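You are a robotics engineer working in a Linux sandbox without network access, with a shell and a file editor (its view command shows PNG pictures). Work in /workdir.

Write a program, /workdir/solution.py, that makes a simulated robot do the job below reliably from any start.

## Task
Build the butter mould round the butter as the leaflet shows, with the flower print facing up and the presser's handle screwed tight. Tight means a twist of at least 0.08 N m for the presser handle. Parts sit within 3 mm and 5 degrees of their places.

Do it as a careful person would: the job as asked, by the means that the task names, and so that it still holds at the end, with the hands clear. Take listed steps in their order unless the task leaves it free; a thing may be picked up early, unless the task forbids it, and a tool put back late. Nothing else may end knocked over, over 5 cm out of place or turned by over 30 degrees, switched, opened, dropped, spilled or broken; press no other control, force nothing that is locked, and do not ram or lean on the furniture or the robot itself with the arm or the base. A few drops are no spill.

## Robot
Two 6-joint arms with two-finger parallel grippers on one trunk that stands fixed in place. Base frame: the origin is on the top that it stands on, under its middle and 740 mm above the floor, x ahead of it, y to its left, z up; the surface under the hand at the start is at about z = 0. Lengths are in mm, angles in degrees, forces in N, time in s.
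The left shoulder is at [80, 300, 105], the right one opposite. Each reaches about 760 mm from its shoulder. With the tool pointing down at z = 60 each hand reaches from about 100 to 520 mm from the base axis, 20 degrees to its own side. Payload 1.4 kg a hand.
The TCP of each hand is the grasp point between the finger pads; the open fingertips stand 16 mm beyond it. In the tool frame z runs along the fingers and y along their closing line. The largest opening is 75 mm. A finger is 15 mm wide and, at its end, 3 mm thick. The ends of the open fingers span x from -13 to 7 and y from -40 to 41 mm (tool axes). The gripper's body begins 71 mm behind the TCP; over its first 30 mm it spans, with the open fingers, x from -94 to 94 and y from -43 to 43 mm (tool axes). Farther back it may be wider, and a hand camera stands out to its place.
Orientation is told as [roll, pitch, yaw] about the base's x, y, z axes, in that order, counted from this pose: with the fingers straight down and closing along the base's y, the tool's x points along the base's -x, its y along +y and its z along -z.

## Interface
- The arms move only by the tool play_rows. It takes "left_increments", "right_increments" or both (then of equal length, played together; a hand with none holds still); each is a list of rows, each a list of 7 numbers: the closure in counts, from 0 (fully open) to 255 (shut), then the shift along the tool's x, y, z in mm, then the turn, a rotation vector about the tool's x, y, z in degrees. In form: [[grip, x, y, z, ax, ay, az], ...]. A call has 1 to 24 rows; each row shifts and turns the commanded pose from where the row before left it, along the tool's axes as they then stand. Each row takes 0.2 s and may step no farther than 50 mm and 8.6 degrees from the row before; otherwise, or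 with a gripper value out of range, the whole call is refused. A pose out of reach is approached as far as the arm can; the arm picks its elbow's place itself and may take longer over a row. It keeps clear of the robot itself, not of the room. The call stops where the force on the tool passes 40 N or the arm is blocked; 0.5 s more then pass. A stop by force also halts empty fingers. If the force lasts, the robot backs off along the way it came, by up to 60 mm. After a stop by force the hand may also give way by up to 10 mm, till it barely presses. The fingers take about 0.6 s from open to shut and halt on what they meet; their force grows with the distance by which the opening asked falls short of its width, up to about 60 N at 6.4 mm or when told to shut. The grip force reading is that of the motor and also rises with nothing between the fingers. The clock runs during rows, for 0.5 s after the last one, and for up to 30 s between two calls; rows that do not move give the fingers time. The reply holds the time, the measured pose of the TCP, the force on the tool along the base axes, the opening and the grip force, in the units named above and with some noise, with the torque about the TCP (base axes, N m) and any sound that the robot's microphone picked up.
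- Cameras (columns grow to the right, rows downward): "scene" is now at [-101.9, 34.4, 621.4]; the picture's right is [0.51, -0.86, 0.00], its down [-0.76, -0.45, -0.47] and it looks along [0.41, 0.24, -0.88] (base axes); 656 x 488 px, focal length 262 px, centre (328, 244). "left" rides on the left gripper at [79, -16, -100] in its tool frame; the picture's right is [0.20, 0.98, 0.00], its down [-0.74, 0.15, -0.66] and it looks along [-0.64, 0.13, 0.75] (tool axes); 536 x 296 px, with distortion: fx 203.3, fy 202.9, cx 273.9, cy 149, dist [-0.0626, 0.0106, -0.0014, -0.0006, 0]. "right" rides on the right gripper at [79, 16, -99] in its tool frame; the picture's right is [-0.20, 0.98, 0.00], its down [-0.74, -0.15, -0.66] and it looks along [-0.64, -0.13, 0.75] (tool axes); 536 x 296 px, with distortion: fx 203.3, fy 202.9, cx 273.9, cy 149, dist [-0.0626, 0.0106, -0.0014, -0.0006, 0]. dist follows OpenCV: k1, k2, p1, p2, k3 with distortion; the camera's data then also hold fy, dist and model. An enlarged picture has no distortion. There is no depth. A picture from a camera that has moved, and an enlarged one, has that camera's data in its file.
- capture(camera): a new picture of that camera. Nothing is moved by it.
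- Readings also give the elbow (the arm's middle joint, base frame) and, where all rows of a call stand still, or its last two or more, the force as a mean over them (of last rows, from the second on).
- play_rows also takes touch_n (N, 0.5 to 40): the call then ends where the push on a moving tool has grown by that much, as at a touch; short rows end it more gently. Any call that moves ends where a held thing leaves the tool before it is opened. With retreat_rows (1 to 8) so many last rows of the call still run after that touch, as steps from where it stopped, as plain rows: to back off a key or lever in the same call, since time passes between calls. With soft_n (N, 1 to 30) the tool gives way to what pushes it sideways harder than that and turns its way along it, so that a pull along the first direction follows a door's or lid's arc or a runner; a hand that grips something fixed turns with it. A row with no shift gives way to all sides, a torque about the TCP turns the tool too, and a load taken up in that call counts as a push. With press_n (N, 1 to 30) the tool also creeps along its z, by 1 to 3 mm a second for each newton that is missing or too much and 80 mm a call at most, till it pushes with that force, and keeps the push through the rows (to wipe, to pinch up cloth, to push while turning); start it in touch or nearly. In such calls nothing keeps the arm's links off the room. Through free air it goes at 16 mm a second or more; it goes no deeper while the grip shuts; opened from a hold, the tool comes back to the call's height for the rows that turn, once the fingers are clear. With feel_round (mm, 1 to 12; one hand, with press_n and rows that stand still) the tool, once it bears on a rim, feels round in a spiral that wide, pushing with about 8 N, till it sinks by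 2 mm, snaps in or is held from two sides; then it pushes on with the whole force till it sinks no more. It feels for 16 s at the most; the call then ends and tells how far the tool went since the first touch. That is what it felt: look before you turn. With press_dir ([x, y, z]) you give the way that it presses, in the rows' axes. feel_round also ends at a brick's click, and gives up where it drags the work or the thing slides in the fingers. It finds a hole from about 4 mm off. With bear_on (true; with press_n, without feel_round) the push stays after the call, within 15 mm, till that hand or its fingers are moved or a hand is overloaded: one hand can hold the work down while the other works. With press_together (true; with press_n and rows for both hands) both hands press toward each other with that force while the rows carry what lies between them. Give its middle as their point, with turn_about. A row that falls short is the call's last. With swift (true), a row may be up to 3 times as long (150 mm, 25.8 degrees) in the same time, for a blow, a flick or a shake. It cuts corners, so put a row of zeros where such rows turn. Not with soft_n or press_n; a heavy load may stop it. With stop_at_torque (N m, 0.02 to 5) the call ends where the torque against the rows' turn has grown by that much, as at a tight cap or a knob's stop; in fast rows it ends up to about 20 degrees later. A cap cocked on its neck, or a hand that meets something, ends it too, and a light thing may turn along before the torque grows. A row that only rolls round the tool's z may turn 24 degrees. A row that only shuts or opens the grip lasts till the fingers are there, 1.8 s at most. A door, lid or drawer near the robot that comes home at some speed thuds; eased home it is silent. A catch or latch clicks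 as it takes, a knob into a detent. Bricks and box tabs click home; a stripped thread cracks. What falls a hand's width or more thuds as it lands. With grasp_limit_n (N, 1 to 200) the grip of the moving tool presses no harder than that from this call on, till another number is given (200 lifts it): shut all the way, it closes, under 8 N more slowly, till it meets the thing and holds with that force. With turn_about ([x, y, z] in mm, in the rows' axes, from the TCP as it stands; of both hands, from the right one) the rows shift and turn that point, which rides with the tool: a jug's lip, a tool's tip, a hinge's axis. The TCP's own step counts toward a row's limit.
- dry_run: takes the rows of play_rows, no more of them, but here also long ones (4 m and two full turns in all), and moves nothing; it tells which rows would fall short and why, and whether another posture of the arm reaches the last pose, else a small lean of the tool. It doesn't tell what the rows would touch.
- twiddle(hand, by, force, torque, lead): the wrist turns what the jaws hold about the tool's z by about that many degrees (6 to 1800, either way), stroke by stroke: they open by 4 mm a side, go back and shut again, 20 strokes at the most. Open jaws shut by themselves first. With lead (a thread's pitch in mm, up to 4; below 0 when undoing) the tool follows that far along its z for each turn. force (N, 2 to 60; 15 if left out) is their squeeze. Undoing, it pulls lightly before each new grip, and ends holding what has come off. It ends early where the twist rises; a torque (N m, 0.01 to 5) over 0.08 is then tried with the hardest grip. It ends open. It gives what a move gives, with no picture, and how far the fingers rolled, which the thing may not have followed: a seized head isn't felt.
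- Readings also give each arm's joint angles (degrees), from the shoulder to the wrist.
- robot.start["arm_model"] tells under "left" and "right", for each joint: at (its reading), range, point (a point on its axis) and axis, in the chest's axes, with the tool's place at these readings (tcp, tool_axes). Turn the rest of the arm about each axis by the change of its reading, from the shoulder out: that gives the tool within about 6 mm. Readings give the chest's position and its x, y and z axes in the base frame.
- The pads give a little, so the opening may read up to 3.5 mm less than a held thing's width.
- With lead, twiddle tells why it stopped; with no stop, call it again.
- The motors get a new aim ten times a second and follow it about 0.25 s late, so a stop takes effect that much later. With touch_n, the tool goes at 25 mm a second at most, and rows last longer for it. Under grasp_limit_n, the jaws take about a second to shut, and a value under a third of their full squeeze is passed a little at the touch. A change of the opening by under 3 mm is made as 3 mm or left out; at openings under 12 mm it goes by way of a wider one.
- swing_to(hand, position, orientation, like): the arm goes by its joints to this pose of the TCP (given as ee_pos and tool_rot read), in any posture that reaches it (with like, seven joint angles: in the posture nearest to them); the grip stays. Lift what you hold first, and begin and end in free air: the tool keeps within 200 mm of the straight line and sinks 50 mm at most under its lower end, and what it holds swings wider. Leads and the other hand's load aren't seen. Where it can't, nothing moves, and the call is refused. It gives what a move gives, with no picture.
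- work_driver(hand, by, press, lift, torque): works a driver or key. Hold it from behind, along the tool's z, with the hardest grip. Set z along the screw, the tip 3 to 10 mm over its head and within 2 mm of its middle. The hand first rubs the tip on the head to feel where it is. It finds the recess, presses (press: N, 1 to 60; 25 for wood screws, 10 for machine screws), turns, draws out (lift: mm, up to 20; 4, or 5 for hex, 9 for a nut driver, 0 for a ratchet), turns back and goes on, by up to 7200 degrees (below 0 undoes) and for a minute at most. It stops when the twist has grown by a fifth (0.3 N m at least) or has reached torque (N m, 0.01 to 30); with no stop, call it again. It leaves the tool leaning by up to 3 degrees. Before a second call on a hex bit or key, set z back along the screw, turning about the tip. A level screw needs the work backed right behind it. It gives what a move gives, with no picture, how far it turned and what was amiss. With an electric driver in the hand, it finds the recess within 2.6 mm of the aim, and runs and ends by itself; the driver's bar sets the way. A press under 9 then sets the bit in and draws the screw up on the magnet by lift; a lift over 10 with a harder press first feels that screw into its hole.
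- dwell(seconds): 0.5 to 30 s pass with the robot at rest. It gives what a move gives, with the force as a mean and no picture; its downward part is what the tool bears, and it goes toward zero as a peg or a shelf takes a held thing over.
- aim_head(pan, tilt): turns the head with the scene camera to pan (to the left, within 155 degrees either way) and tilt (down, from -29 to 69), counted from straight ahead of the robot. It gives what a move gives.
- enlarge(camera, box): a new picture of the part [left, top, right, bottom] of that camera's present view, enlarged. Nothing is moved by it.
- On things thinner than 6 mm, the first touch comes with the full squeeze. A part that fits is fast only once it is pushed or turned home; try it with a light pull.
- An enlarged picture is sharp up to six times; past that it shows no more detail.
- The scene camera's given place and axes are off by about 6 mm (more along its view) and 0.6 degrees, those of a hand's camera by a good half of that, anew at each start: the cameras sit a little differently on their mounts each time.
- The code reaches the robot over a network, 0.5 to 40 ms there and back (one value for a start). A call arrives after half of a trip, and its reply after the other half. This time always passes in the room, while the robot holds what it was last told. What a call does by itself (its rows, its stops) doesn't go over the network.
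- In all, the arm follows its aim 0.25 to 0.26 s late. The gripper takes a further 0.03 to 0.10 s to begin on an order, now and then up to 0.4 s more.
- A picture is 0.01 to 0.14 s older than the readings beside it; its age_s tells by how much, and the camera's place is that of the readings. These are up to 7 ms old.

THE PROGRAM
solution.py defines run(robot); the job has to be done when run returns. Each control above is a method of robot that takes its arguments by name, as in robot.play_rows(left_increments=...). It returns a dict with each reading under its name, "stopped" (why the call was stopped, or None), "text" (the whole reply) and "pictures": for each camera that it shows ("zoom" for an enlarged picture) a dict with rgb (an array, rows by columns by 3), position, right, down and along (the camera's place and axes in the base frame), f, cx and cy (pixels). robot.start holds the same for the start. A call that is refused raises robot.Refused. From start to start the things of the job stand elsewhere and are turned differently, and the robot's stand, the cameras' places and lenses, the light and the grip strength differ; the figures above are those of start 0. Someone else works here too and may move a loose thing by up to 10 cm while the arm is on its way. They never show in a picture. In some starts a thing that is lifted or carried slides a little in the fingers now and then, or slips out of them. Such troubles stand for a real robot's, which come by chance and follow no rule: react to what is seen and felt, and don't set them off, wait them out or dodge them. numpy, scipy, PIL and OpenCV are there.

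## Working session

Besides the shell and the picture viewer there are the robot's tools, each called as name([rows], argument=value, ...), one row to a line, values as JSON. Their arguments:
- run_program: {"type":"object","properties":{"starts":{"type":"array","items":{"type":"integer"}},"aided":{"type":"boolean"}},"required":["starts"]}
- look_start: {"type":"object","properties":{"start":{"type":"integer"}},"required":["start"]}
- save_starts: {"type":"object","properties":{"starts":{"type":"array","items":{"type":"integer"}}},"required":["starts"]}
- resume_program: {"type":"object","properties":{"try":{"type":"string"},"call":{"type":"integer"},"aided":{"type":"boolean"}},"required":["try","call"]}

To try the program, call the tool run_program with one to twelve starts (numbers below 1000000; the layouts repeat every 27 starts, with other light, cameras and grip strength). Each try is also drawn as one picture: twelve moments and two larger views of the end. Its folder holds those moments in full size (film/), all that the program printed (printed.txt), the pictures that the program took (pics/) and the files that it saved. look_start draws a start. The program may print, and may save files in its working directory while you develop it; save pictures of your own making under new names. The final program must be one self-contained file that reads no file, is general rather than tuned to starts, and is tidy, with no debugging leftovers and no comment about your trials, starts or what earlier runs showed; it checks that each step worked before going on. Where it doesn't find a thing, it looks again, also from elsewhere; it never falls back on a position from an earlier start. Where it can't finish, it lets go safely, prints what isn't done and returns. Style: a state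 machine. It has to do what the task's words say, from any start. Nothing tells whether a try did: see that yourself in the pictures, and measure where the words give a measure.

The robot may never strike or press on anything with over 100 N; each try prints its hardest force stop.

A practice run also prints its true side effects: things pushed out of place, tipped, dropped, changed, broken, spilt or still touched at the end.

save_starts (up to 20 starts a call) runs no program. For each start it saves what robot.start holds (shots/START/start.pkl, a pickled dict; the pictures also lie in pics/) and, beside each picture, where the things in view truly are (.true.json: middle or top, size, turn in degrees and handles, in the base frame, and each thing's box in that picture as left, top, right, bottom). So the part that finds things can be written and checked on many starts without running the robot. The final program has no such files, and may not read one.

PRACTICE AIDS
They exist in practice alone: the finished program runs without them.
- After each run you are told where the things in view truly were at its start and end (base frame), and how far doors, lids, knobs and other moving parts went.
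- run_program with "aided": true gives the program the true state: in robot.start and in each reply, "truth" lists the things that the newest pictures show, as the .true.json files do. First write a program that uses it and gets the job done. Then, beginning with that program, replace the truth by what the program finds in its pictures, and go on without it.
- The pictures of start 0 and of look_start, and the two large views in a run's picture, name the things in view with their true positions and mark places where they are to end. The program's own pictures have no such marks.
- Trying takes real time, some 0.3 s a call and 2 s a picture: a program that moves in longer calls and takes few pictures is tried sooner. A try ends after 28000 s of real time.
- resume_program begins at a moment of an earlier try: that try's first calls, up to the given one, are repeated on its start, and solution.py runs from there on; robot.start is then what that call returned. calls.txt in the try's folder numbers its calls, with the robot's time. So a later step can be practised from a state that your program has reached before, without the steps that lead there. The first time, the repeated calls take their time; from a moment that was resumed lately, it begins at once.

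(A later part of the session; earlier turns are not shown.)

```bash
cd /workdir && sed -n 300,580p src/job.py
```

```text
        self.source = self.target()
        arm.open(50)
        arm.follow([self.pick_posture(h) for h in np.linspace(leg.grip.depth + 10, 4, 5)], 0.2)
        arm.open(0, 12, 4)
        world.put(leg.name, inv(world.pose(leg.side)) @ self.source, seated("side"), leg.side)
        return self.release

    def carry(self):
        leg, world, kind = self.leg, self.world, self.kind
        self.gates = list(GATES[kind]) if leg.goal else [0]
        self.intent = self.place_posture(leg.grip.drop if leg.goal else 0)
        aside = shift(y=20) if leg.goal and kind == "side" else np.eye(4)
        self.hover(self.target() @ aside @ inv(world.value[leg.name]), self.gates[0] + 35, 0.7)
        if not self.gripping():
            raise Setback(f"the {leg.name} has left the fingers")
        view, expected = self.eyes.snap(leg.side), self.target()
        if leg.goal and not (self.eyes.take_in(view, "base") or self.eyes.take_in(self.eyes.close_up("base"), "base")):
            raise Setback("the base is not under the hand")
        show(self, view, "carry")
        if np.abs(untwist(inv(expected) @ self.target())).max() > 15:
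            raise Setback("the base has been moved")
        if not leg.goal:
            return self.set_down
        self.descend(14, 0.4)
        return self.line_up

    def set_down(self):
        arm = self.arm
        arm.follow([self.place_posture(12)], 0.4)
        self.watch()
        arm.follow([self.place_posture(h) for h in (6, 2)], 0.15)
        arm.follow([self.place_posture(-2)], 0.08, free=False)
        trace("down", self.misplacement())
        return self.release

    def line_up(self):
        """Come down to just over the next gate, by sight."""
        self.watch()
        for height in (7, 3, 3, 3, 3):
            for _ in range(3):
                if self.descend(height, 0.1) < 0.2 * height:
                    break
            self.watch()
            if height == 3 and np.hypot(*self.misplacement()[:2]) < 0.9:
                break
        return self.release if self.kind == "butter" else self.push

    def push(self):
        """Press the part lightly through the gate, feeling round if it bears on the rim."""
        leg, arm, gate = self.leg, self.arm, self.gates[0]
        depth, through = max(gate - 7, self.floor() - 2), max(gate - 2.5, self.floor() + 1.5)
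        bias = np.zeros(2)
        for size in (0, 1.0, 2.0, 3.0):
            if size:
                phases = np.arange(21) * np.pi / 3
                heights = gate + np.interp(phases, [2, 10], [2.5, -3.5])
                arm.play(arm.leading([self.place_posture(h, shift(*bias + size * np.sin([a / 3, a]))) for h, a in zip(heights, phases)]))
            arm.follow([self.place_posture(h, shift(*bias)) for h in np.linspace(gate + (-3.5 if size else 1), depth, 3)], 0.06, free=False)
            trace("pushed", size, self.misplacement(), arm.reading("force"))
            if self.misplacement()[2] > through:
                bias = np.clip(bias - 0.7 * self.misplacement()[:2], -2, 2)
                self.watch()
            if self.misplacement()[2] <= through:
                break
        else:
            raise Setback(f"the {leg.name} does not go in")
        self.gates.pop(0)
        if self.kind == "handle":
            self.twists = []
            return self.screw
        floor = self.gates[0] + 10 if self.gates else self.floor()
        if depth > floor:
            arm.follow([self.place_posture(h) for h in np.linspace(depth, floor, 6)], 0.2, free=False)
        if self.gates:
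            return self.line_up
        self.watch()
        return self.release

    def release(self):
        leg, world, arm, kind = self.leg, self.world, self.arm, self.kind
        hold, T = inv(world.value[leg.name]), world.pose(leg.name)
        x, y, _, _, _, yaw = self.misplacement() * (kind == "butter")
        if kind != "butter":
            arm.relax()
            trace("  relaxed", untwist(inv(T) @ world.pose(leg.name))[:3])
            arm.shut(8)
        arm.open(leg.grip.width + 3.5, force=8)
        trace("  opened", untwist(inv(T) @ world.pose(leg.name))[:3], arm.reading("opening"))
        arm.open(leg.grip.width + (7 if leg.grip.width < 20 and leg.goal else min(leg.grip.slack, 14)))
        if leg.goal:
            world.put(leg.name, inv(world.pose("base")) @ self.target() @ flat(x, y, yaw), seated(kind), "base")
        else:
            self.eyes.stand(leg.name, shift(*(T - leg.place)[:2, 3]) @ leg.place, (3, 3, 3))
        skew, (way, sunk) = SKEW_IN.get(kind) if leg.goal else None, way_in(kind, T, hold)
        arm.follow([entering(world, leg.side, skew, shift(*h * (way - UP) * (not leg.goal)) @ T, hold, h)[0]
                    for h in np.linspace(2, sunk + 10, 4)], 0.25)
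        return self.check

    def check(self):
        """See from two heights that the part sits where it belongs, and that those before it still do."""
        leg, world, eyes, seen = self.leg, self.world, self.eyes, set()
        for height in (0, 55):
            if height:
                self.rise(height)
            views = eyes.views(leg.side, leg.name, 90 + height)
            if leg.goal:
                seen |= eyes.note_mould(views, leg.name)
            elif eyes.weigh(views, leg.name, 1) > 0.4:
                seen.add(leg.name)
            show(self, views, "check")
        if leg.goal == "butter":
            self.park(leg.side)
            eyes.refit(eyes.close_up("butter"), "butter")
        trace("CHECK", leg.name, leg.name in seen, self.misplacement())
        gone = [name for name in (world.children("base") if leg.goal else [leg.name]) if name not in seen]
        for name in gone:
            eyes.lose(name)
        if gone:
            raise Setback(f"the {gone[0]} is not where it was put")
        self.see_flower(views[:2])
        self.take_stock()
        if leg.goal and leg.goal not in self.filled:
            raise Setback(f"the {leg.name} does not sit right")
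        if len(self.filled) > self.progress:
            self.progress, self.setbacks, self.moves, self.failed = len(self.filled), 0, 0, []
        return self.choose

    # ---- states: the handle

    def tight(self):
        """Whether the last two steps of turning met clearly more twist than those before."""
        return len(self.twists) > 1 and min(self.twists[-2:]) > min(np.median(self.twists), 0.09) + TIGHT

    def screw(self):
        """Turn the handle clockwise round the mould's middle, step by step, as far as the wrist goes or till it is tight."""
        world, arm, side = self.world, self.arm, self.leg.side
        height, axis = self.misplacement()[2], apply(world.pose("base"), PLACES["handle"][:3, 3])
        tool = pose(self.target()[:3, :3], axis + (height + (-2.5 if height > 8 else 0.5)) * UP) @ inv(world.value["handle"])
        for _ in range(2):
            arm.follow([world.joints_for(side, tool)], 0.1, free=False)
        for angle in range(10, screw_sweep(world, side, about(axis, -10) @ tool, axis, 1.5) + 11, 10):
            arm.play(arm.leading(world.joints_for(side, about(axis, [5 - angle, -angle]) @ tool)), slipping=True)
            self.twists.append(arm.reading("torque")[2])
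            if self.tight():
                break
        trace("stroke", height, len(self.twists), np.int_(100 * np.array(self.twists[-8:])), arm.reading("force"), arm.reading("finger_force"), (world.pose("handle")[:3, 3] - axis))
        arm.relax()
        arm.open(72)
        world.put("handle", shift(z=BULK["presser"][2] + height), spread([0.3, 0.3, 1.5, 1, 1, 0]), "presser")
        world.put("presser", PLACES["presser"], spread([1.5, 1.2, 0.2, 0.3, 0.3, 1.5]), "base")
        return self.regrip

    def regrip(self):
        """Swing the open fingers back round the handle, see how it sits, and grip it anew unless it is tight and central."""
        world, eyes, arm, side = self.world, self.eyes, self.arm, self.leg.side
        spins, grips = turn("z", np.arange(0, 360, 10.0)), [grip for grip in GRIPS["handle"] if grip.T[2, 2] < -0.7]
        stud, axis = self.seat("handle"), self.seat("handle")[:3, 3]
        tools = stud @ shift(z=self.misplacement()[2]) @ spins[:, None] @ np.array([grip.T for grip in grips])
        k, g = np.unravel_index((screw_sweep(world, side, tools, axis) - 250 * tools[..., 2, 2]).argmax(), tools.shape[:2])
        now = world.pose(side)
        back = wrap(yaw_of(tools[k, g]) - yaw_of(now) - 90) + 90
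        path = [about(axis, back * t) @ blend(now, about(axis, -back) @ tools[k, g], t) for t in np.linspace(0.1, 1, 10)]
        arm.follow(world.joints_for(side, np.array(path)), 0.8)
        views = eyes.views(side, "handle", 90)
        eyes.note_mould(views, "presser")
        seen = eyes.weigh(views, "handle", 1) > 0.35
        show(self, views, "regrip")
        if not seen:
            eyes.lose("handle")
            raise Setback("the handle has come off the stud")
        self.leg = self.leg._replace(grip=grips[g], spin=np.eye(4), place=spins[k])
        height, aside = self.misplacement()[2], np.hypot(*world.value["presser"][:2, 3])
        trace("regrip", height, "lean", np.degrees(np.arccos(-grips[g].T[2, 2])), back, self.tight(), untwist(world.value["presser"]))
        if self.tight() and height < 2.5:
            self.nudges += 1
            if aside < 1.6 + 0.3 * self.nudges:
                self.filled["handle"] = "handle"
                self.rise(45)
                return self.choose
        elif self.tight() or len(self.twists) > 250:
            self.twists = []
            raise Setback("the handle does not screw down")
        arm.settle(world.joints_for(side, self.target() @ shift(z=height) @ grips[g].T), 1.5)
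        off = untwist(inv(world.pose(side)) @ self.target() @ shift(z=height) @ grips[g].T)
        self.close()
        world.put("handle", twist(off * [1, 0, 1, 0, 1, 0]) @ inv(grips[g].T), spread([0.5] * 6), side)
        return self.screw

    # ---- states: after a setback, and the end

    def recover(self):
        """Get the hand clear, take stock of what it holds, and doubt what has been seen."""
        leg, world = self.leg, self.world
        if leg is None:
            return self.survey
        if self.intent is not None:
            self.failed.append((leg.side, self.intent))
            self.intent = None
        if self.carrying() and not self.gripping():
            self.eyes.lose(leg.name)
        if not self.carrying() and self.arm.reading("opening") > 4 and self.arm.reading("finger_force") > 1:
            self.arm.open(self.arm.reading("opening") + 8, 3, 8)
        world.loosen(leg.side, spread(2 * SLACK))
        self.arm.unlearn()
        if self.setbacks % 4 == 3 and not self.carrying():
            world.unsettle(leg.side)
            self.trued.discard(leg.side)
        if world.pose(leg.side)[2, 3] < 230 and not self.parked(leg.side):
            self.rise(50)
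        return self.choose if self.carrying() else self.survey

    def rummage(self):
        """Find a part that has fallen, however it lies: with the head and, from two sides, with a hand."""
        world, eyes, name = self.world, self.eyes, self.eyes.missing()[0]
        (place, reach), span = eyes.lost[name], 2 * BULK[kind_of(name)][0]
        eyes.widen(name)
        for side in MOUNT:
            self.park(side)
        clues, hunch = [eyes.clues(eyes.snap("scene", place, 2 * reach + span), name)], place
        seats = [world.pose("base") @ T for goal, T in PLACES.items() if kind_of(goal) == kind_of(name) and "base" in world.value]
        for look in range(3):
            poses = Rummage(world, kind_of(name), clues, hunch, 90 if look else reach).poses(seats)
            hunch, before = (poses[0] @ centre(kind_of(name)))[:3, 3], hunch
            trace("RUMMAGE", name, look, hunch)
            if look and np.linalg.norm(hunch - before) < 60 * look:
                break
            side, clues = lookout(world, MOUNT, hunch, 0)[0], clues[:1]
            self.park(OTHER[side])
            self.gauge(side)
            self.arms[side].open(75)
            for aside in (-70, 70):
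                self.travel(*lookout(world, [side], hunch, aside))
                clues.append(eyes.clues(eyes.snap(side), name))
        views = [eyes.snap(side), eyes.snap(side, hunch, span + 70)]
        found = eyes.adopt(views, name, poses)
        show(self, views[1], "rummage")
        if not found:
            raise Setback(f"the {name} is not to be found")
        self.take_stock()
        return self.choose

    def scout(self):
        """Look for what is missing from elsewhere: with each hand, and with the head as the arms move out of its way."""
        world, eyes = self.world, self.eyes
        known = len(world.value)
        for side in MOUNT:
            self.park(OTHER[side])
            self.gauge(side)
            for heading in np.sign(MOUNT[side][1]) * np.array([110, 60, 10, -40]):
                self.travel(side, np.r_[heading, OVERLOOK, (75, 0, -75)[self.setbacks % 3]])
                for view in (eyes.snap("scene"), eyes.anchor(eyes.snap(side))):
                    eyes.discover(view, self.setbacks > 0)
                if len(world.value) > known:
                    return self.survey
        raise Setback("a part is nowhere in sight")

    def finish(self):
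        for side in MOUNT:
            self.park(side)
        print("The mould is built and its handle is tight.")

    def give_up(self):
        """Put back what is held, take the hands away and tell what is not done."""
        print(f"Not done: {', '.join(goal for goal in PLACES if goal not in self.filled) or 'parking'} ({self.trouble}).")
        steps = []
        if self.carrying() and self.gripping():
            if np.abs(self.misplacement()[:3]).max() > 15:
                self.leg = self.leg._replace(goal=None, place=self.source)
                steps += [self.carry, self.set_down]
            steps += [self.arm.touch_down, self.release]
        for step in steps + [partial(self.park, side) for side in MOUNT]:
            with suppress(Setback, self.robot.Refused):
                step()


def run(robot):
    job = Job(robot)
    job.run(job.wake)
```

```bash
cd /workdir && cat src/eyes.py
```

```text
# ---------------------------------------------------------------- looking

LOOSE = ["leaflet", "crock", "bowl", "base", "rack", "butter", "saucer", "plate", "presser", "yoke 1", "yoke 2", "handle"]
SCENERY = {"leaflet": 0.12, "crock": 0.12, "bowl": 0.12, "saucer": 0.6}


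def seated(kind):
    """The play that a part has in its place."""
    if kind == "butter":
        return spread([2.5, 1.5, 0.2, 0.2, 0.2, 1.5])
    return spread([0.8, 0.6, 0.2, 1.2 if BULK[kind][1] < 10 else 0.2, 0.2, 0.7])


def askew(kind, T):
    """The guess that a part has not quite found its way into its place."""
    return T, spread([3, 1, 3, 6, 1.5, 0.5] if kind == "side" else [4, 3, 4, 3, 3, 3]), 0.15


def shut_in(world, name):
    """Whether other parts hold this one in its place."""
    kinds = [kind_of(n) for n in world.things() if world.parent[n] in ("base", "presser")]
    later, count = {"plate": ("butter", 1), "butter": ("side", 2), "side": ("yoke", 2), "end": ("side", 2),
                    "yoke": ("presser", 1)}.get(kind_of(name), ("handle", 1))
    return kinds.count(later) >= count


def flowered(view, T):
    """Whether the top of the print plate, at this pose, shows the dark flower."""
    pixels = view.project(apply(T, grid(range(-30, 31), range(-12, 13), [BULK["plate"][2]])))
    light = lookup(view.colour, pixels[None])[0, view.covers(pixels), 0]
    trace("flower", len(light), len(light) and np.percentile(light, 10) / np.percentile(light, 75))
    return len(light) > 0 and np.percentile(light, 10) < 0.75 * np.percentile(light, 75)


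class Eyes:
    """Takes pictures and brings the world up to date with them."""

    def __init__(self, robot, world):
        self.robot, self.world = robot, world
        self.lens = {camera: View(picture) for camera, picture in robot.start["pictures"].items()}
        self.mount = {side: world.value[side + " camera"] for side in world.arms}
        self.table, self.lost, self.fallen = None, {}, set()

    def snap(self, camera, at=None, span=None):
        """A picture; given a place, one enlarged to show about that many mm round it."""
        if at is None:
            reply = self.robot.capture(camera=camera)
        else:
            lens = self.lens[camera]
            lens.T = self.world.pose(camera + " camera")
            depth = max((at - lens.T[:3, 3]) @ lens.T[:3, 2], 50.0)
            half = lens.size / 2 * np.clip(span * lens.f / depth / lens.size[1], 1 / 6, 0.9)
            middle = np.clip(lens.project(at), half, lens.size - half)
            reply = self.robot.enlarge(camera=camera, box=np.r_[middle - half, middle + half].round().tolist())
        view = View(reply["pictures"][camera if at is None else "zoom"])
        if camera == "scene":
            self.world.value["head"] = view.T
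        else:
            self.world.arms[camera].q = inverse(camera, view.T @ inv(self.mount[camera]))
        view.camera = camera + " camera"
        view.T = self.world.pose(view.camera)
        return view

    def middle(self, name):
        return apply(self.world.pose(name), [0, 0, BULK[kind_of(name)][2] / 2])

    def close_up(self, name):
        return self.snap("scene", self.middle(name), 2.2 * BULK[kind_of(name)][0] + 90)

    def note(self, view, name, tries=0, along=(), least=(0.45, 0.3)):
        """Believe a thing's fit if it is about where it was expected and has this much support, in all and in its weakest way."""
        s = self.world.sight(view, name, tries, along)
        credible = s.support > least[0] and s.weakest > least[1] and s.amount > 8 and s.surprise < 30
        trace(" note", view.camera[0], name, s.support, s.weakest, int(s.amount), s.surprise, s.move, credible)
        if credible:
            self.world.believe(s)
        return credible

    def agreement(self, views, name, tries=0, along=()):
        """How well a thing fits these pictures about where it is thought to be, from 0 to 1."""
        sightings = [self.world.sight(view, name, tries, along) for view in views]
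        weights = np.array([min(s.amount, 40) for s in sightings])
        trace("  whole", np.array([(s.support, s.weakest) for s in sightings]).ravel()) if name == "base" else 0
        return (weights @ [(s.support + s.weakest) / 2 for s in sightings] + 0.38 * 10) / (weights.sum() + 10)

    def weigh(self, views, name, tries, along=()):
        """Fit a thing to these pictures in turn, and tell how well the outcome agrees with all of them."""
        for view in views:
            self.note(view, name, tries, along, (0.35, 0))
        return self.agreement(views, name, 0, along)

    def recheck(self, views, name, guesses, tries=0):
        """Fit a part where it is thought to be, unless another guess (pose, covariance, handicap) fits clearly better."""
        world = self.world
        before = world.saved()
        outcomes = [(self.weigh(views, name, tries), world.saved())]
        for (T, cov, handicap), order in itertools.product(guesses, (views, views[::-1])):
            if max(outcome[0] for outcome in outcomes) + handicap < 0.78:
                world.restore(before)
                world.put(name, T, cov, world.parent[name])
                outcomes.append((self.weigh(order, name, 4) - handicap, world.saved()))
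        best = max(outcomes, key=lambda outcome: outcome[0])
        world.restore((best if best[0] > 0.35 else outcomes[0])[1])
        trace(" MISHAP" if np.abs(untwist(inv(before[0][name]) @ world.value[name])).max() > 2.5 else " no mishap", name, np.array([o[0] for o in outcomes]), untwist(inv(before[0][name]) @ world.value[name]))
        return best[0] > 0.35

    def note_held(self, views, name):
        """Fit a part in the fingers, where it may have swung round the pads or slid."""
        world, T = self.world, self.world.value[name]
        world.loosen(name, spread([0.3, 0, 0.3, 0, 0.3, 0], inv(T)))
        swung, slid = spread([0.8, 0.3, 0.8, 0.3, 3, 0.3], inv(T)), spread([3, 0.3, 3, 0.5, 4, 0.5], inv(T))
        return self.recheck(views, name, [(T, swung, 0.03), (T, slid, 0.12)])

    def regain_mould(self, views, latest):
        """Find the mould anew, with the head first, if it has been pushed or the arm is farther off than usual."""
        world, before = self.world, self.world.saved()
        settled = [name for name in world.children("base") if name != latest]
        usual = self.agreement(views, "base", 1, settled)
        if usual < 0.6:
            world.loosen("base", spread([7, 7, 0, 0, 0, 2]))
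            world.loosen(kind_of(views[0].camera), spread(4 * SLACK))
            anew = self.weigh([views[-1], *views[:-1]], "base", 4, settled)
            trace("REGAIN" if anew > usual + 0.08 else " no regain", usual, anew)
            if anew < usual + 0.08:
                world.restore(before)
            if max(usual, anew) < 0.3:
                raise Setback("the base has been moved")

    def note_mould(self, views, latest=None):
        """Fit the base and the parts on it, of which the latest and the side boards may be askew; returns those still there."""
        world = self.world
        world.loosen("base", spread([0.2, 0.2, 0, 0, 0, 0.1]))
        self.regain_mould(views, latest)
        for view in views:
            self.note(view, "base", 1, least=(0.4, 0))
        seen = set()
        for name in world.children("base"):
            kind, T = kind_of(name), world.value[name]
            guesses = [(nearest_place(kind, T), seated(kind), 0.06)]
            if name == latest or kind == "side" and not shut_in(world, name):
                guesses.append(askew(kind, T))
            elif kind in ("plate", "butter"):
                self.note(views[0], name)
                seen.add(name)
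                continue
            world.loosen(name, spread([0.1, 0.1, 0, 0.3, 0, 0]))
            if self.recheck(views, name, guesses):
                seen.add(name)
        return seen

    def views(self, side, name, span=75):
        """Pictures of a part from a hand, as a whole and close up, and from the head."""
        return [self.snap(side), self.snap(side, self.middle(name), span), self.snap("scene", self.middle(name), 210)]

    def landmarks(self):
        """The things on the table whose shapes are known well, the largest first."""
        names = [n for n in self.world.things() if self.world.parent[n] is None and n not in SCENERY]
        return sorted(names, key=lambda n: -sum(BULK[kind_of(n)]))

    def in_view(self, view):
        return [n for n in self.landmarks() if self.faces(view, n)]

    def true_up(self, view):
        """Learn how far an arm's readings are off from all things in view together, so that no moved one misleads."""
        world, names = self.world, self.in_view(view)
        if names:
            s = world.sight(view, names[0], 4, names[1:] + [child for n in names for child in world.children(n)])
            trace("true_up", names, s.support, int(s.amount), s.surprise, s.move)
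            if s.support > 0.3 and s.amount > 40:
                world.believe(s._replace(after=s.after + 0.02 * s.before))
                return sum(self.note(view, n, 1, world.children(n)) for n in names) > 0
        return False

    def anchor(self, view, leaving=None):
        """Learn where a hand's camera is from the known things that it shows."""
        for name in self.in_view(view):
            if name != leaving:
                self.note(view, name, 3, self.world.children(name))
        view.T = self.world.pose(view.camera)
        return view

    def take_in(self, view, wanted):
        """Fit what stands in a view; if the wanted thing is not where it was, doubt the arm first, then look round for it."""
        world, side = self.world, kind_of(view.camera)
        wanted = world.parent[wanted] or wanted
        self.anchor(view, wanted)
        before, T, load = world.saved(), world.pose(wanted), world.children(wanted)
        if self.note(view, wanted, 3, load) or load and self.note(view, wanted, 3):
            return True
        if side in world.arms:
            world.loosen(side, spread(3 * SLACK))
            if self.note(view, wanted, 4, load, (0.55, 0.4)):
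                return True
            world.restore(before)
        if world.parent[wanted] or world.sight(view, wanted, 0).amount < 12:
            return False
        self.stand(wanted, T, (14, 14, 8))
        if self.note(view, wanted, 4, load, (0.55, 0.4)) or self.search(view, wanted, [levelled(kind_of(wanted), T)], T[:3, 3], 150):
            return True
        world.restore(before)
        return False

    def faces(self, view, name):
        offset = apply(inv(view.T), self.middle(name))
        return 50 < offset[2] < 500 and view.covers(view.project(self.middle(name)), 15)

    def bare(self, points):
        """Whether the head saw nothing but table at these points."""
        return lookup(self.table.maps["table"], self.table.project(points)[None]).mean() > 0.93

    def on_table(self, points):
        columns, rows = np.clip(self.table.project(points * [1, 1, 0]), 0, self.table.size - 1).astype(int).T
        return self.table.maps["top"][rows, columns] > 0.5

    def stand(self, name, T, doubt=(8, 8, 7)):
        """Suppose a thing at rest on the table."""
        kind, (x, y, yaw) = kind_of(name), doubt
        height, lean = {"handle": (0.7, 2.0), "butter": (2.0, 0.3)}.get(kind, (0.2, 0.1))
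        middle = apply(T, [0, 0, BULK[kind][2] / 2])
        self.world.put(name, T, spread([x, y, height, lean, lean, yaw], inv(T) @ shift(*middle)))

    def size_up(self, view, name, T):
        """Fit a thing that only stands in the way, and tell its support; its shape is too rough to learn the camera's place from."""
        doubt = 30 if name == "crock" else 14
        found = fit(SHAPES[name], T, spread([doubt, doubt, 0, 0, 0, 3]), view, self.world.surroundings(view, [name]), 4)
        trace("size_up", name, found.support, found.weakest, untwist(inv(T) @ found.T)[[0, 1, 5]])
        self.stand(name, found.T)
        return found.support

    def holed(self, view, name):
        """Whether a plate shows the dark pin holes of the print plate."""
        world, eye, ratios = self.world, view.T[:3, 3], [1.0]
        for x in (-42, 42):
            points = apply(world.pose(name), np.c_[np.r_[circle(x, 0, 2, 8), circle(x, 0, 9, 8)], np.full(16, BULK[name][2])])
            if np.median(world.surroundings(view, [name]).cast(eye, points - eye)[0]) > 0.99:
                hole, rim = np.median(lookup(view.colour, view.project(points).reshape(2, 8, 2))[..., 0], 1)
                ratios.append(hole / max(rim, 1))
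        return min(ratios) < 0.68

    def identify(self, view, name, T, rest):
        """Put a thing at a place that its colour suggests, and tell how well its edges bear that out."""
        kind, world = kind_of(name), self.world
        stubby = np.ptp(apply(rest, corners(kind))[:, :2], axis=0).max() < 80
        trials, doubt = [], (5, 5, 15) if stubby else (8, 8, 7)
        for yaw in range(0, 360, 45 if stubby else 180 if kind in ("rack", "side", "yoke") else 360):
            self.stand(name, T @ turn("z", yaw) @ rest, doubt)
            trials.append((world.sight(view, name, 1 if stubby else 3, world.children(name)), yaw))
        s, yaw = max(trials, key=lambda trial: trial[0].support * np.sqrt(trial[0].amount))
        self.stand(name, T @ turn("z", yaw) @ rest, 5 * np.array(doubt))
        size = np.sum(BULK[kind]) * view.f / np.linalg.norm(self.middle(name) - view.T[:3, 3])
        world.believe(s._replace(before=s.H @ world.cov @ s.H.T + UNSHARP))
        view.T = world.pose(view.camera)
        good = s.amount > 0.15 * size and s.surprise < 40
        if kind in ("plate", "presser"):
            good &= self.holed(view, name) == (kind == "plate")
        trace("identify", name, T[:2, 3], s.support, s.weakest, s.amount / size, s.surprise, good)
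        return s.support * good

    def search(self, view, name, rests, around=np.zeros(3), reach=np.inf):
        """Find a thing that rests on the table in one of these ways, in this view and within reach of a place."""
        kind, world = kind_of(name), self.world
        leaving = [name, *world.children(name)]
        hidden = cover(view, [apply(world.pose(n), corners(kind_of(n))) for n in world.things()
                              if n not in leaving and (kind_of(n), kind) != ("saucer", "butter")] + world.limb_corners())

        def possible(places):
            return (np.linalg.norm((places - around)[:, :2], axis=1) < reach) & (self.on_table(places) | (kind in SCENERY))

        if not hasattr(view, "maps"):
            view.maps = colour_maps(view)
        spots = [(*found, rest) for rest in rests for found in spot(kind, outline(kind, rest), view, hidden, 6, possible)]
        before = world.saved()
        outcomes = [(0.3 if kind in SCENERY else 0.45, before)]
        for score, T, rest in sorted(spots, key=lambda found: -found[0]):
            if score < SCENERY.get(kind, 0.25) or outcomes[-1][0] > 0.7:
                break
            world.restore(before)
            if kind in SCENERY:
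                support = self.size_up(view, name, T)
            else:
                close = self.snap("scene", T[:3, 3] + 20 * UP, 2.2 * BULK[kind][0] + 90) if view.camera == "scene camera" else view
                support = self.identify(close, name, T, rest)
            outcomes.append((support, world.saved()))
        best = max(outcomes, key=lambda outcome: outcome[0])
        world.restore(best[1])
        return best is not outcomes[0]

    def lose(self, name, fallen=True):
        """Forget a thing's pose; a part is then looked for round where it was, lying any way if it may have fallen."""
        if kind_of(name) in GATES:
            self.lost[name] = self.middle(name) * [1, 1, 0] + 20 * UP, 150
            (self.fallen.add if fallen else self.fallen.discard)(name)
        self.world.forget(name)

    def missing(self):
        return [name for name in self.lost if name not in self.world.value]

    def widen(self, name):
        """Look farther afield next time, and in the end all over the table."""
        place, reach = self.lost.pop(name)
        if reach < 400:
            self.lost[name] = place, 2 * reach
        else:
            self.fallen.discard(name)

    def refit(self, view, name):
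        """Whether a thing is still where it was; a board may have been jolted, so that it leans."""
        world, kind, T = self.world, kind_of(name), self.world.value[name]
        guesses = [(T, spread([3, 0.7, 0.3, 6, 0.3, 0.5]), 0.04)] if kind in ("side", "end") else []
        if world.parent[name] is None:
            world.loosen(name, spread([1, 1, 0, 0, 0, 0], inv(T)))
        elif world.parent[name] == "base":
            guesses.append(askew(kind, T))
            if kind == "butter":
                world.put(name, nearest_place(kind, T), seated(kind), "base")
        return self.recheck([view], name, guesses, 2)

    def unfastened(self):
        """The things that may have moved, each before those that it holds."""
        world = self.world
        for name in sorted(world.things(), key=lambda n: (world.parent[n] is not None, kind_of(n) != "side")):
            if name not in SCENERY and not (world.parent[name] in ("base", "presser") and shut_in(world, name)):
                yield name

    def review(self, wide):
        """Lose what the head no longer sees where it was; base and rack are looked for with all that they hold."""
        world = self.world
        for name in self.unfastened():
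            if self.refit(self.close_up(name), name):
                continue
            trace("review: gone", name)
            if world.children(name):
                self.search(wide, name, [USUAL_REST.get(name, np.eye(4))])
            else:
                self.lose(name, world.parent[name] is not None)

    def clues(self, view, name):
        """What a view tells of a lost part, once the boards that it may have jolted are fitted anew."""
        self.anchor(view)
        for other in self.unfastened():
            if kind_of(other) in ("side", "end") and view.covers(view.project(self.middle(other))):
                self.refit(view, other)
        return Clues(self.world, view, kind_of(name))

    def lay(self, name, T):
        """Suppose a part at this pose; it belongs to the mould if it is in, or on the way into, one of its places there."""
        world, kind = self.world, kind_of(name)
        parent = "presser" if kind == "handle" else "base"
        if parent in world.value:
            own = inv(world.pose("base")) @ T
            x, y, z, *turns = untwist(inv(nearest_place(kind, own)) @ own)
            if np.hypot(x, y) < 8 and -5 < z < max(GATES[kind][0], 5) and np.linalg.norm(turns) < 20:
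                return world.put(name, inv(world.pose(parent)) @ T, spread([2] * 6, centre(kind)), parent)
        world.put(name, T, spread([2.5] * 6, centre(kind)))

    def adopt(self, views, name, poses):
        """Believe the one of these poses, either way round, that close views bear out best; tells whether it is good enough."""
        world, outcomes, tried = self.world, [], []
        before, middle = world.saved(), centre(kind_of(name))
        for T in poses:
            if len(tried) > 2 or any(np.linalg.norm((T @ middle - U @ middle)[:3, 3]) < 4 for U in tried):
                continue
            tried.append(T)
            for flipped in T @ middle @ FLIPS @ inv(middle):
                world.restore(before)
                self.lay(name, flipped)
                agreement = self.weigh(views, name, 1)
                sightings = [world.sight(view, name, 0) for view in views]
                outcomes.append((sum((s.support - 0.4) * s.amount for s in sightings), agreement, world.saved()))
        _, agreement, best = max(outcomes, key=lambda outcome: outcome[0])
        world.restore(best if agreement > 0.42 else before)
        trace("adopt", name, agreement, np.array([o[0] for o in outcomes]).round())
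        if agreement > 0.42:
            self.lay(name, self.right_way_up(views[-1], name))
            self.weigh(views, name, 0)
        return agreement > 0.42

    def right_way_up(self, view, name):
        """Among the poses in which a part has the same outline, the most upright; the print plate's flower tells its top."""
        kind, middle = kind_of(name), centre(kind_of(name))
        alike = turn("x", np.arange(0, 360, 90)) if kind == "butter" else FLIPS[:2 if kind in ("end", "plate") else 1]
        T = max(self.world.pose(name) @ middle @ alike @ inv(middle), key=lambda U: U[2, 2])
        if kind == "plate":
            facing = T if apply(inv(T), view.T[:3, 3])[2] > 6 else T @ middle @ FLIPS[1] @ inv(middle)
            return facing if flowered(view, facing) else facing @ middle @ FLIPS[1] @ inv(middle)
        return T

    def discover(self, view, any_way=False):
        """Search a view for all that is not known yet."""
        world = self.world
        for name in LOOSE + list(IN_RACK) * any_way:
            kind = kind_of(name)
            if name in world.value or name in self.fallen or kind in SCENERY and view is not self.table:
                continue
            if name == "rack":
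                for board in sorted(IN_RACK.keys() - world.value.keys()):
                    world.put(board, IN_RACK[board], spread([2, 0.6, 0.2, 1, 0.1, 0.3]), "rack")
            if not self.search(view, name, [USUAL_REST.get(kind, np.eye(4))] + (toppled(kind) if any_way and kind in GATES else [])):
                world.forget(name)

    def survey(self):
        """Look over the table with the head: is all still where it was, and where is what is not known yet?"""
        view = self.snap("scene")
        view.maps = colour_maps(view)
        if self.table is None:
            view.maps["top"] = table_top(view, cover(view, self.world.limb_corners()))
            self.table = view
        self.review(view)
        self.discover(view)
```

```bash
cd /workdir && cat tmp/rp.py | head -80; echo -----; cat tmp/c24.py; echo -----; cat tmp/rs.py; echo ----; cat tmp/c32.py; echo ---; cat /tmp/c32.txt | tail -40; cat tmp/x.py; cat build.py
```

```text
# replay watches: rp.py KINDS RUNGLOB...   (env PATCH = python code applied after loading)
import os,sys,glob,json,re as _re
os.chdir('/workdir'); SRC=''.join(open(f'src/{n}.py').read() for n in 'head kin shape vision find parts arm world rummage eyes plan job'.split())
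for a,b in json.loads(os.environ.get('SUB','[]')): assert a in SRC,a; SRC=SRC.replace(a,b)
os.makedirs('/tmp/rp',exist_ok=True); H=open('src/harness.py').read(); os.chdir('/tmp/rp'); exec(SRC+H); os.chdir('/workdir')
from PIL import Image
def pic(f):
    d=json.load(open(f[:-4]+'.json')); d['rgb']=np.array(Image.open(f).convert('RGB')); return d
class Fake:
    n=0;t=0;dir=None
    class Refused(Exception): pass
    def capture(s,camera): s.n+=1; return {'pictures':{camera:pic(s.files[s.n])}}
    def enlarge(s,camera,box): s.n+=1; return {'pictures':{'zoom':pic(s.files[s.n])}}
def files(d):
    ns=[int(l.split()[0]) for l in open(d+'/calls.txt') if 'capture' in l or 'enlarge' in l]
    fs=[f for f in sorted(glob.glob(d+'/pics/*.png'),key=lambda f:int(f.split('/')[-1].split('_')[0]))]
    return dict(zip(ns[::-1],fs[::-1]))
ROBOT=Fake(); VERB=int(os.environ.get('V',0)); OUT=[]
def trace(*a):
    if a[0]=='  ERR': OUT.append(a[3])
    if VERB: print(ROBOT.n,*[f"{x:.2f}" if isinstance(x,(float,np.floating)) else x for x in a])
draw_=show
def show(job,v,label,num=None):
    if VERB and isinstance(v,list):
        os.chdir('/tmp/rp'); [draw_(job,x,label,ROBOT.n-len(v)+1+k) for k,x in enumerate(v)]; os.chdir('/workdir')
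    if isinstance(v,list): compare(job,label)
def known(log,n):
    KNOWN.clear()
    for l in log:
        if ' TRUTH ' in l and int(l.split()[0])<=n:
            now=[(m[0],*map(int,m[1:])) for m in _re.findall(r"(\w+)\((-?\d+),(-?\d+),(-?\d+) y(-?\d+) t(\d+)\)",l)]
            KNOWN[:]=[t for t in KNOWN if t[0] in('side','end','yoke') or t[0] not in [x[0] for x in now]]+now
def tryw(job):
    try: job.watch()
    except Setback as e: print("setback",ROBOT.dir,ROBOT.n,e)
def load_ck(d,n):
    ROBOT.files=files(d); ROBOT.dir=d; job,state,ROBOT.n=Loader(open(f'{d}/ck/{n:04d}.pkl','rb')).load(); return job
if __name__=='__main__':
  for kind in sys.argv[1].split(','):
    E=[]
    for d in [d for g in sys.argv[2:] for d in sorted(glob.glob(f'runs/{g}*'))]:
        log=open(d+'/log.txt').read().splitlines(); job=None
        for l in log:
            w=l.split()
            if w[2:4]==['==','line_up'] and w[4]==kind and job is None: job=load_ck(d,int(w[0])); OUT.clear()
            elif job and w[2]=='watch': ROBOT.n=int(w[0])-3; known(log,int(w[0])); job.gripping=lambda:True; tryw(job)
            elif job and w[2]=='==':
                if OUT and w[3]!='recover': E.append(OUT[-1]); VERB and print(d,w[0],OUT[-1])
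                job=None
    E=np.array(E); print(kind,len(E),'mean',E.mean(0),'rms',np.sqrt((E**2).mean(0)),'worst x',np.sort(np.abs(E[:,0]))[-4:],'y',np.sort(np.abs(E[:,1]))[-3:])
-----
exec(open('/workdir/tmp/rp.py').read().split("if __name__")[0])
import time; exec(open('tmp/rs.py').read())
for a in sys.argv[1:]:
    d,n,name=a.split(':'); job,_,_=Loader(open(f'runs/{d}/ck/{int(n):04d}.pkl','rb')).load(); w=job.world; rescene(job)
    print(a,{k:(*w.pose(k)[:3,3].round().astype(int).tolist(),int(yaw_of(w.pose(k)))) for k in w.things() if w.parent[k] is None})
    print(' joints',w.value['left joints'],w.value['right joints'])
    goals={g:job.seat(g) for g in PLACES if g not in job.filled and kind_of(g)==kind_of(name)}
    for righting in (False,True):
        r=Router(w,name,goals,job.failed,None,righting)
        a=np.isfinite(r.costs).sum((1,3)); t=time.time(); r.add_rests(job.eyes.bare); b=np.isfinite(r.costs).sum((1,3))
        leg=r.route(None,3+righting)
        print(' reach',a.tolist(),'checked',b[:len(a)].tolist(),'rests',len(b)-len(a),leg and (leg.side,leg.goal,leg.cost),time.time()-t)
-----
def rescene(job):
    w,e=job.world,job.eyes
    v=e.table; v.colour=tint_of(v.rgb); top=v.maps['top']; v.T=w.pose(v.camera); v.maps=colour_maps(v); v.maps['top']=top
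    full=w.saved(); qs={s:a.q for s,a in w.arms.items()}
    for s,a in w.arms.items(): a.q=PARK[s]
    for n in w.things(): w.forget(n)
    new={n:w.pose(n) for n in ('leaflet','crock','bowl') if e.search(v,n,[np.eye(4)])}
    for s,a in w.arms.items(): a.q=qs[s]
    w.restore(full)
    for n,T in new.items(): e.stand(n,T)
----
# planner on randomly moved parts
exec(open('/workdir/tmp/rp.py').read().split("if __name__")[0]); exec(open('tmp/rs.py').read())
import time
seen=set(); rng=np.random.default_rng(1); N=bad=tested=0
for d in [d for g in '050 045 042 041 040'.split() for d in sorted(glob.glob(f'runs/{g}*'))]:
    L=int(d.split('start')[1])%27
    if L in seen: continue
    seen.add(L); job,_,_=Loader(open(sorted(glob.glob(d+'/ck/*'))[0],'rb')).load(); w,e=job.world,job.eyes; rescene(job)
    boards={'side A':'side 1','side B':'side 2','end A':'end 1','end B':'end 2','yoke A':'yoke 1','yoke B':'yoke 2'}
    for goal in PLACES:
        name=boards.get(goal,goal); kind=kind_of(name)
        if kind not in('side','end') and name in w.value:
            T0=w.value[name]
            others=Solids([(w.pose(n),BULK[kind_of(n)]) for n in w.things() if n!=name and not (kind=='butter' and n=='saucer' and np.linalg.norm((T0-w.pose(n))[:2,3])<20)])
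            for k in range(9):
                for _ in range(50):
                    a=rng.uniform(0,6.28); T=shift(*rng.uniform(50,100)*np.array([np.cos(a),np.sin(a)]))@T0 if k else T0
                    p=apply(T,skin(kind)[:,:3]); p[:,2]=6; gap=others.gaps(p).min()-BULK[kind][3]
                    if not k or gap>4 and BODY.gaps(p).min()>10 and p[:,0].min()>40: break
                N+=1
                if k and gap>45 and min(np.linalg.norm(T[:2,3]-m[:2]) for m in MOUNT.values())<520 and BODY.gaps(p).min()>60: continue
                w.value[name]=T; t=time.time(); tested+=1
                leg=choose_leg(w,[name],{g:job.seat(g) for g in PLACES if kind_of(g)==kind and g not in job.filled},None,e.bare,[])
                if leg is None: bad+=1; print(d[5:],L,name,k,T[:2,3].round(),round(yaw_of(T)),'gap',round(gap),'body',round(BODY.gaps(p).min()),flush=True); Saver(open(f'/tmp/rp/case{bad}.pkl','wb')).dump((job,name,0))
            w.value[name]=T0
        job.filled[goal]=name; w.put(name,PLACES[goal],seated(kind),'base')
    print('#',L,N,tested,bad,flush=True)
---
050_start235 19 handle 1 [289. -98.] -102 gap 6 body 197
050_start235 19 handle 7 [ 277. -138.] -102 gap 8 body 173
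# 19 423 278 4
# 21 477 316 4
# 22 531 346 4
050_start240 24 plate 1 [ 517. -629.] 46 gap 13 body 444
050_start240 24 plate 2 [ 510. -610.] 46 gap 10 body 428
050_start240 24 plate 6 [ 507. -643.] 46 gap 28 body 445
# 24 585 383 7
# 25 630 419 7
045_start189 0 handle 5 [438.  -4.] -148 gap 9 body 349
# 0 684 460 8
045_start193 4 plate 1 [195. -64.] 102 gap 9 body 98
045_start193 4 plate 4 [197. -52.] 102 gap 4 body 99
# 4 738 502 10
# 20 792 534 10
# 23 846 581 10
042_start171 9 handle 8 [ 404. -719.] -64 gap 30 body 461
# 9 900 609 11
# 12 954 643 11
# 13 1008 678 11
# 1 1062 713 11
041_start140 5 butter 1 [ 522. -156.] 147 gap -6 body 368
041_start140 5 butter 2 [ 523. -209.] 147 gap -6 body 363
041_start140 5 handle 1 [ 470. -372.] -18 gap 8 body 382
# 5 1116 751 14
041_start141 6 butter 5 [236. 268.] 120 gap 4 body 83
041_start141 6 handle 2 [424. 192.] 7 gap 13 body 338
# 6 1170 793 16
041_start142 7 butter 6 [ 510. -319.] 89 gap 6 body 380
041_start142 7 handle 1 [ 438. -592.] -111 gap 24 body 396
041_start142 7 handle 4 [ 443. -604.] -111 gap 16 body 407
041_start142 7 handle 5 [ 445. -648.] -111 gap 10 body 435
# 7 1224 828 20
041_start145 10 handle 2 [ 261. -497.] -77 gap 9 body 205
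# 10 1278 860 21
# 14 1332 891 21
041_start151 16 handle 2 [ 338. -297.] -103 gap 17 body 226
# 16 1386 921 22
# 26 1440 954 22
PATIENCE=6
import sys,re,os
# build.py final | dev [checkpoint [state [extra.py]]]
src=''.join(open(f'/workdir/src/{n}.py').read() for n in 'head kin shape vision find parts arm world rummage eyes plan job'.split())
a=sys.argv[1:]+[None]*4
if a[0]=='final':
    src=''.join(l for l in src.splitlines(True) if not re.match(r'\s*(trace|show|mark)\(',l))
else:
    src+=open('/workdir/src/harness.py').read()+f"RESUME={a[1] and a[1]!='-' and os.path.abspath(a[1])!r}\nENTER={(a[2] if a[2]!='-' else None)!r}\n"+(open(a[3]).read() if a[3] else '')
open('/workdir/solution.py','w').write(src); compile(src,'solution.py','exec'); print(len(src.splitlines()),'lines')
```

```bash
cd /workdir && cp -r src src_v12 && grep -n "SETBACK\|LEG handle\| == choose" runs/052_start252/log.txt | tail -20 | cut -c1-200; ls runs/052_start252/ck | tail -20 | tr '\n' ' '
```

```text
311: 125   140 == choose butter
503: 178   203 == choose butter
671: 230   271 == choose side 2
850: 272   318 == choose side 1
1201: 324   400 == choose end 1
1649: 379   483 == choose end 2
2270: 449   587 == choose yoke 1
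3201: 519   725 == choose yoke 2
3730: 564   800 == choose presser
3731: 564   800 SETBACK the hands cannot bring the handle to its place
3753: 572   817 == choose presser
3754: 572   817 SETBACK the hands cannot bring the handle to its place
3775: 577   817 == choose presser
3776: 577   817 SETBACK the hands cannot bring the handle to its place
3797: 582   817 == choose presser
3798: 582   817 SETBACK the hands cannot bring the handle to its place
3819: 587   817 == choose presser
3820: 587   817 SETBACK the hands cannot bring the handle to its place
3841: 592   817 == choose presser
3842: 592   817 SETBACK the hands cannot bring the handle to its place
0449.pkl 0452.pkl 0463.pkl 0466.pkl 0490.pkl 0492.pkl 0503.pkl 0512.pkl 0519.pkl 0522.pkl 0530.pkl 0533.pkl 0548.pkl 0557.pkl 0564.pkl 0572.pkl 0577.pkl 0582.pkl 0587.pkl 0592.pkl 
```

```bash
cd /workdir && cat src/parts.py
```

```text
# ---------------------------------------------------------------- the things of the job

def make_base():
    shape = Shape().block("base", (-130, 130, -70, 70, 0, 25), bevel=0.1,
                          hollows=[(-100.5, 100.5, y - 6.5, y + 6.5, 17, 25) for y in (-32, 32)])
    for x in (-42, 42):
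        shape.lathe("brass", [(3.45, 25), (3.45, 30), (1.9, 32)], (x, 0), 12)
    return shape


def make_plate():
    shape = Shape().block("pale", (-54, 54, -25, 25, 0, 12))
    for x in (-42, 42):
        shape.marking(circle(x, 0, 4.3), 12, "hollow", "pale")
    return shape


def make_leaflet():
    foot, top = ([[-210, y, z], [210, y, z], [210, y - 5, z], [-210, y - 5, z]] for y, z in ((98, 3), (-53, 265)))
    return Shape().prism("white", foot, top).lines([[*foot[:2], [0, 0.87, 0.5], -UP]], False)


def make_hand(opening):
    shape = Shape()
    for s in (-1, 1):
        tip, knuckle, root = ([[x0, s * (opening / 2 + y0), z], [x1, s * (opening / 2 + y0), z],
                               [x1, s * (opening / 2 + y1), z], [x0, s * (opening / 2 + y1), z]]
                              for z, x0, x1, y0, y1 in FINGER)
        shape.prism("hand", tip, knuckle).prism("hand", knuckle, root)
        shape.lines([[tip[1], tip[2], UP, [1, 0, 0]]], False)
    return shape.solid(box_planes((-94, 6, -28 - opening / 2, 28 + opening / 2, -85, -55)), "hand")


FINGER = [(16, -6, 6.5, 0, 2.75), (-9.8, -25.3, 6.5, 0, 7.3), (-56, -73.6, 7.2, 4.9, 26)]
HANDLE_PROFILE = [(14, 0), (14, 16), (18, 30), (18, 40), (13, 48), (6, 51)]
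SHAPES = {
    "base": make_base(),
    "plate": make_plate(),
    "butter": Shape().rounded("butter", (-52, 52, -23.5, 23.5, 0, 48), 4),
    "side": Shape().block("pale", (-100, 100, -6, 6, 0, 76), cuts=[(x - 7.5, x + 7.5, -6, 6, 68, 76) for x in (-83, 83)],
                          hollows=[(x - 6.2, x + 6.2, -6, -2.2, 0, 76) for x in (-61.3, 61.3)]),
    "end": Shape().block("pale", (-29, 29, -5.7, 5.7, 0, 68)),
    "yoke": Shape().block("dark", (-51, 51, -7, 7, 0, 42), cuts=[(-39, 39, -7, 7, 0, 22)]),
    "presser": Shape().block("pale", (-54, 54, -25, 25, 0, 15)).lathe("brass", [(6, 15), (6, 26.5), (4.5, 29)]),
    "handle": Shape().lathe("dark", HANDLE_PROFILE, facets=32),
    "rack": Shape().block("dark", (-90, 90, -66, 66, 0, 22), cuts=[(-90, 90, y - 7, y + 7, 8, 22) for y in (-46, 0, 46)]),
    "saucer": Shape().block("white", (-75, 75, -45, 45, 0, 12), cuts=[(-70, 70, -40, 40, 4, 12)], bevel=0.5),
    "crock": Shape().lathe("dark", [(79, 0), (106, 46), (108, 130), (100, 193)]),
    "bowl": Shape().lathe("white", [(84, 0), (150, 85)]),
    "leaflet": make_leaflet(),
}
# Half length, half width, height and the radius by which the outline is rounded out.
BULK = {"base": (130, 70, 25, 0), "plate": (54, 25, 12, 0), "butter": (52, 23.5, 48, 0), "side": (100, 6, 76, 0),
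        "end": (29, 5.7, 68, 0), "yoke": (51, 7, 42, 0), "presser": (54, 25, 15, 0), "handle": (0, 0, 51, 18),
        "rack": (90, 66, 22, 0), "saucer": (75, 45, 12, 0), "crock": (0, 0, 193, 108), "bowl": (0, 0, 85, 150),
        "leaflet": (210, 98, 265, 0)}
# What the arms keep clear of, as poses and bulks.
HULLS = {kind: [(np.eye(4), bulk)] for kind, bulk in BULK.items()} | {
    "presser": [(np.eye(4), BULK["presser"]), (np.eye(4), (0, 0, 29, 6))],
    "crock": [(shift(z=z), (0, 0, 198 - z, r)) for z, r in ((0, 99), (25, 113))],
    "bowl": [(shift(z=z), (0, 0, 89 - z, r)) for z, r in ((0, 107), (25, 126), (50, 140), (68, 154))],
    "leaflet": [(shift(y=98) @ turn("x", 30) @ shift(y=-45), (215, 50, 310, 0))]}
IN_RACK = {"side 1": flat(0, 46, 0, 8), "side 2": flat(0, 0, 0, 8), "end 1": flat(-47, -46, 0, 8), "end 2": flat(47, -46, 0, 8)}
PLACES = {"plate": shift(z=25), "butter": shift(z=37), "side A": flat(0, 32, 0, 17), "side B": flat(0, -32, 180, 17),
          "end A": flat(61.3, 0, 90, 25), "end B": flat(-61.3, 0, 90, 25), "yoke A": flat(83, 0, 90, 63),
          "yoke B": flat(-83, 0, 90, 63), "presser": shift(z=85), "handle": shift(z=100)}
SPINS = {"side": [0], "handle": range(0, 360, 15)}
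LYING = shift(z=17) @ turn("y", 82) @ shift(z=-25.5)
USUAL_REST = {"base": shift(z=3), "butter": shift(z=2), "handle": LYING}


def nearest_place(kind, T):
    """The place in the mould, either way round, that is nearest to this pose."""
    places = [P @ turn("z", spin) for goal, P in PLACES.items() if goal.startswith(kind) for spin in SPINS.get(kind, [0, 180])]
    return min(places, key=lambda P: np.linalg.norm(untwist(inv(P) @ T)))


def corners(kind):
    """Points whose hull is the thing."""
    if kind in ("crock", "bowl", "handle"):
        return SHAPES[kind].edges[:, 0]
    if kind == "leaflet":
        return SHAPES[kind].edges[:, :2].reshape(-1, 3)
    x, y, z, _ = BULK[kind]
    return grid([-x, x], [-y, y], [0, z])


def levelled(kind, T):
    """The pose T brought over the origin, with the thing's longer way along x."""
    points = apply(T, corners(kind))[:, :2]
    middle = points.mean(0)
    x, y = np.linalg.svd(points - middle, full_matrices=False)[2][0]
    return inv(flat(*middle, np.degrees(np.arctan2(y, x)))) @ T


def centre(kind):
    return shift(z=BULK[kind][2] / 2)


def toppled(kind):
    """The ways in which a part can rest on the table other than upright."""
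    turns = {"side": [("x", 90), ("x", -90)], "end": [("x", 90)], "yoke": [("x", 90), ("y", 90)], "handle": []}.get(kind, [("y", 90)])
    poses = [turn(*t) @ inv(centre(kind)) for t in turns]
    return [shift(z=-apply(T, corners(kind))[:, 2].min()) @ T for T in poses] or [LYING]
```

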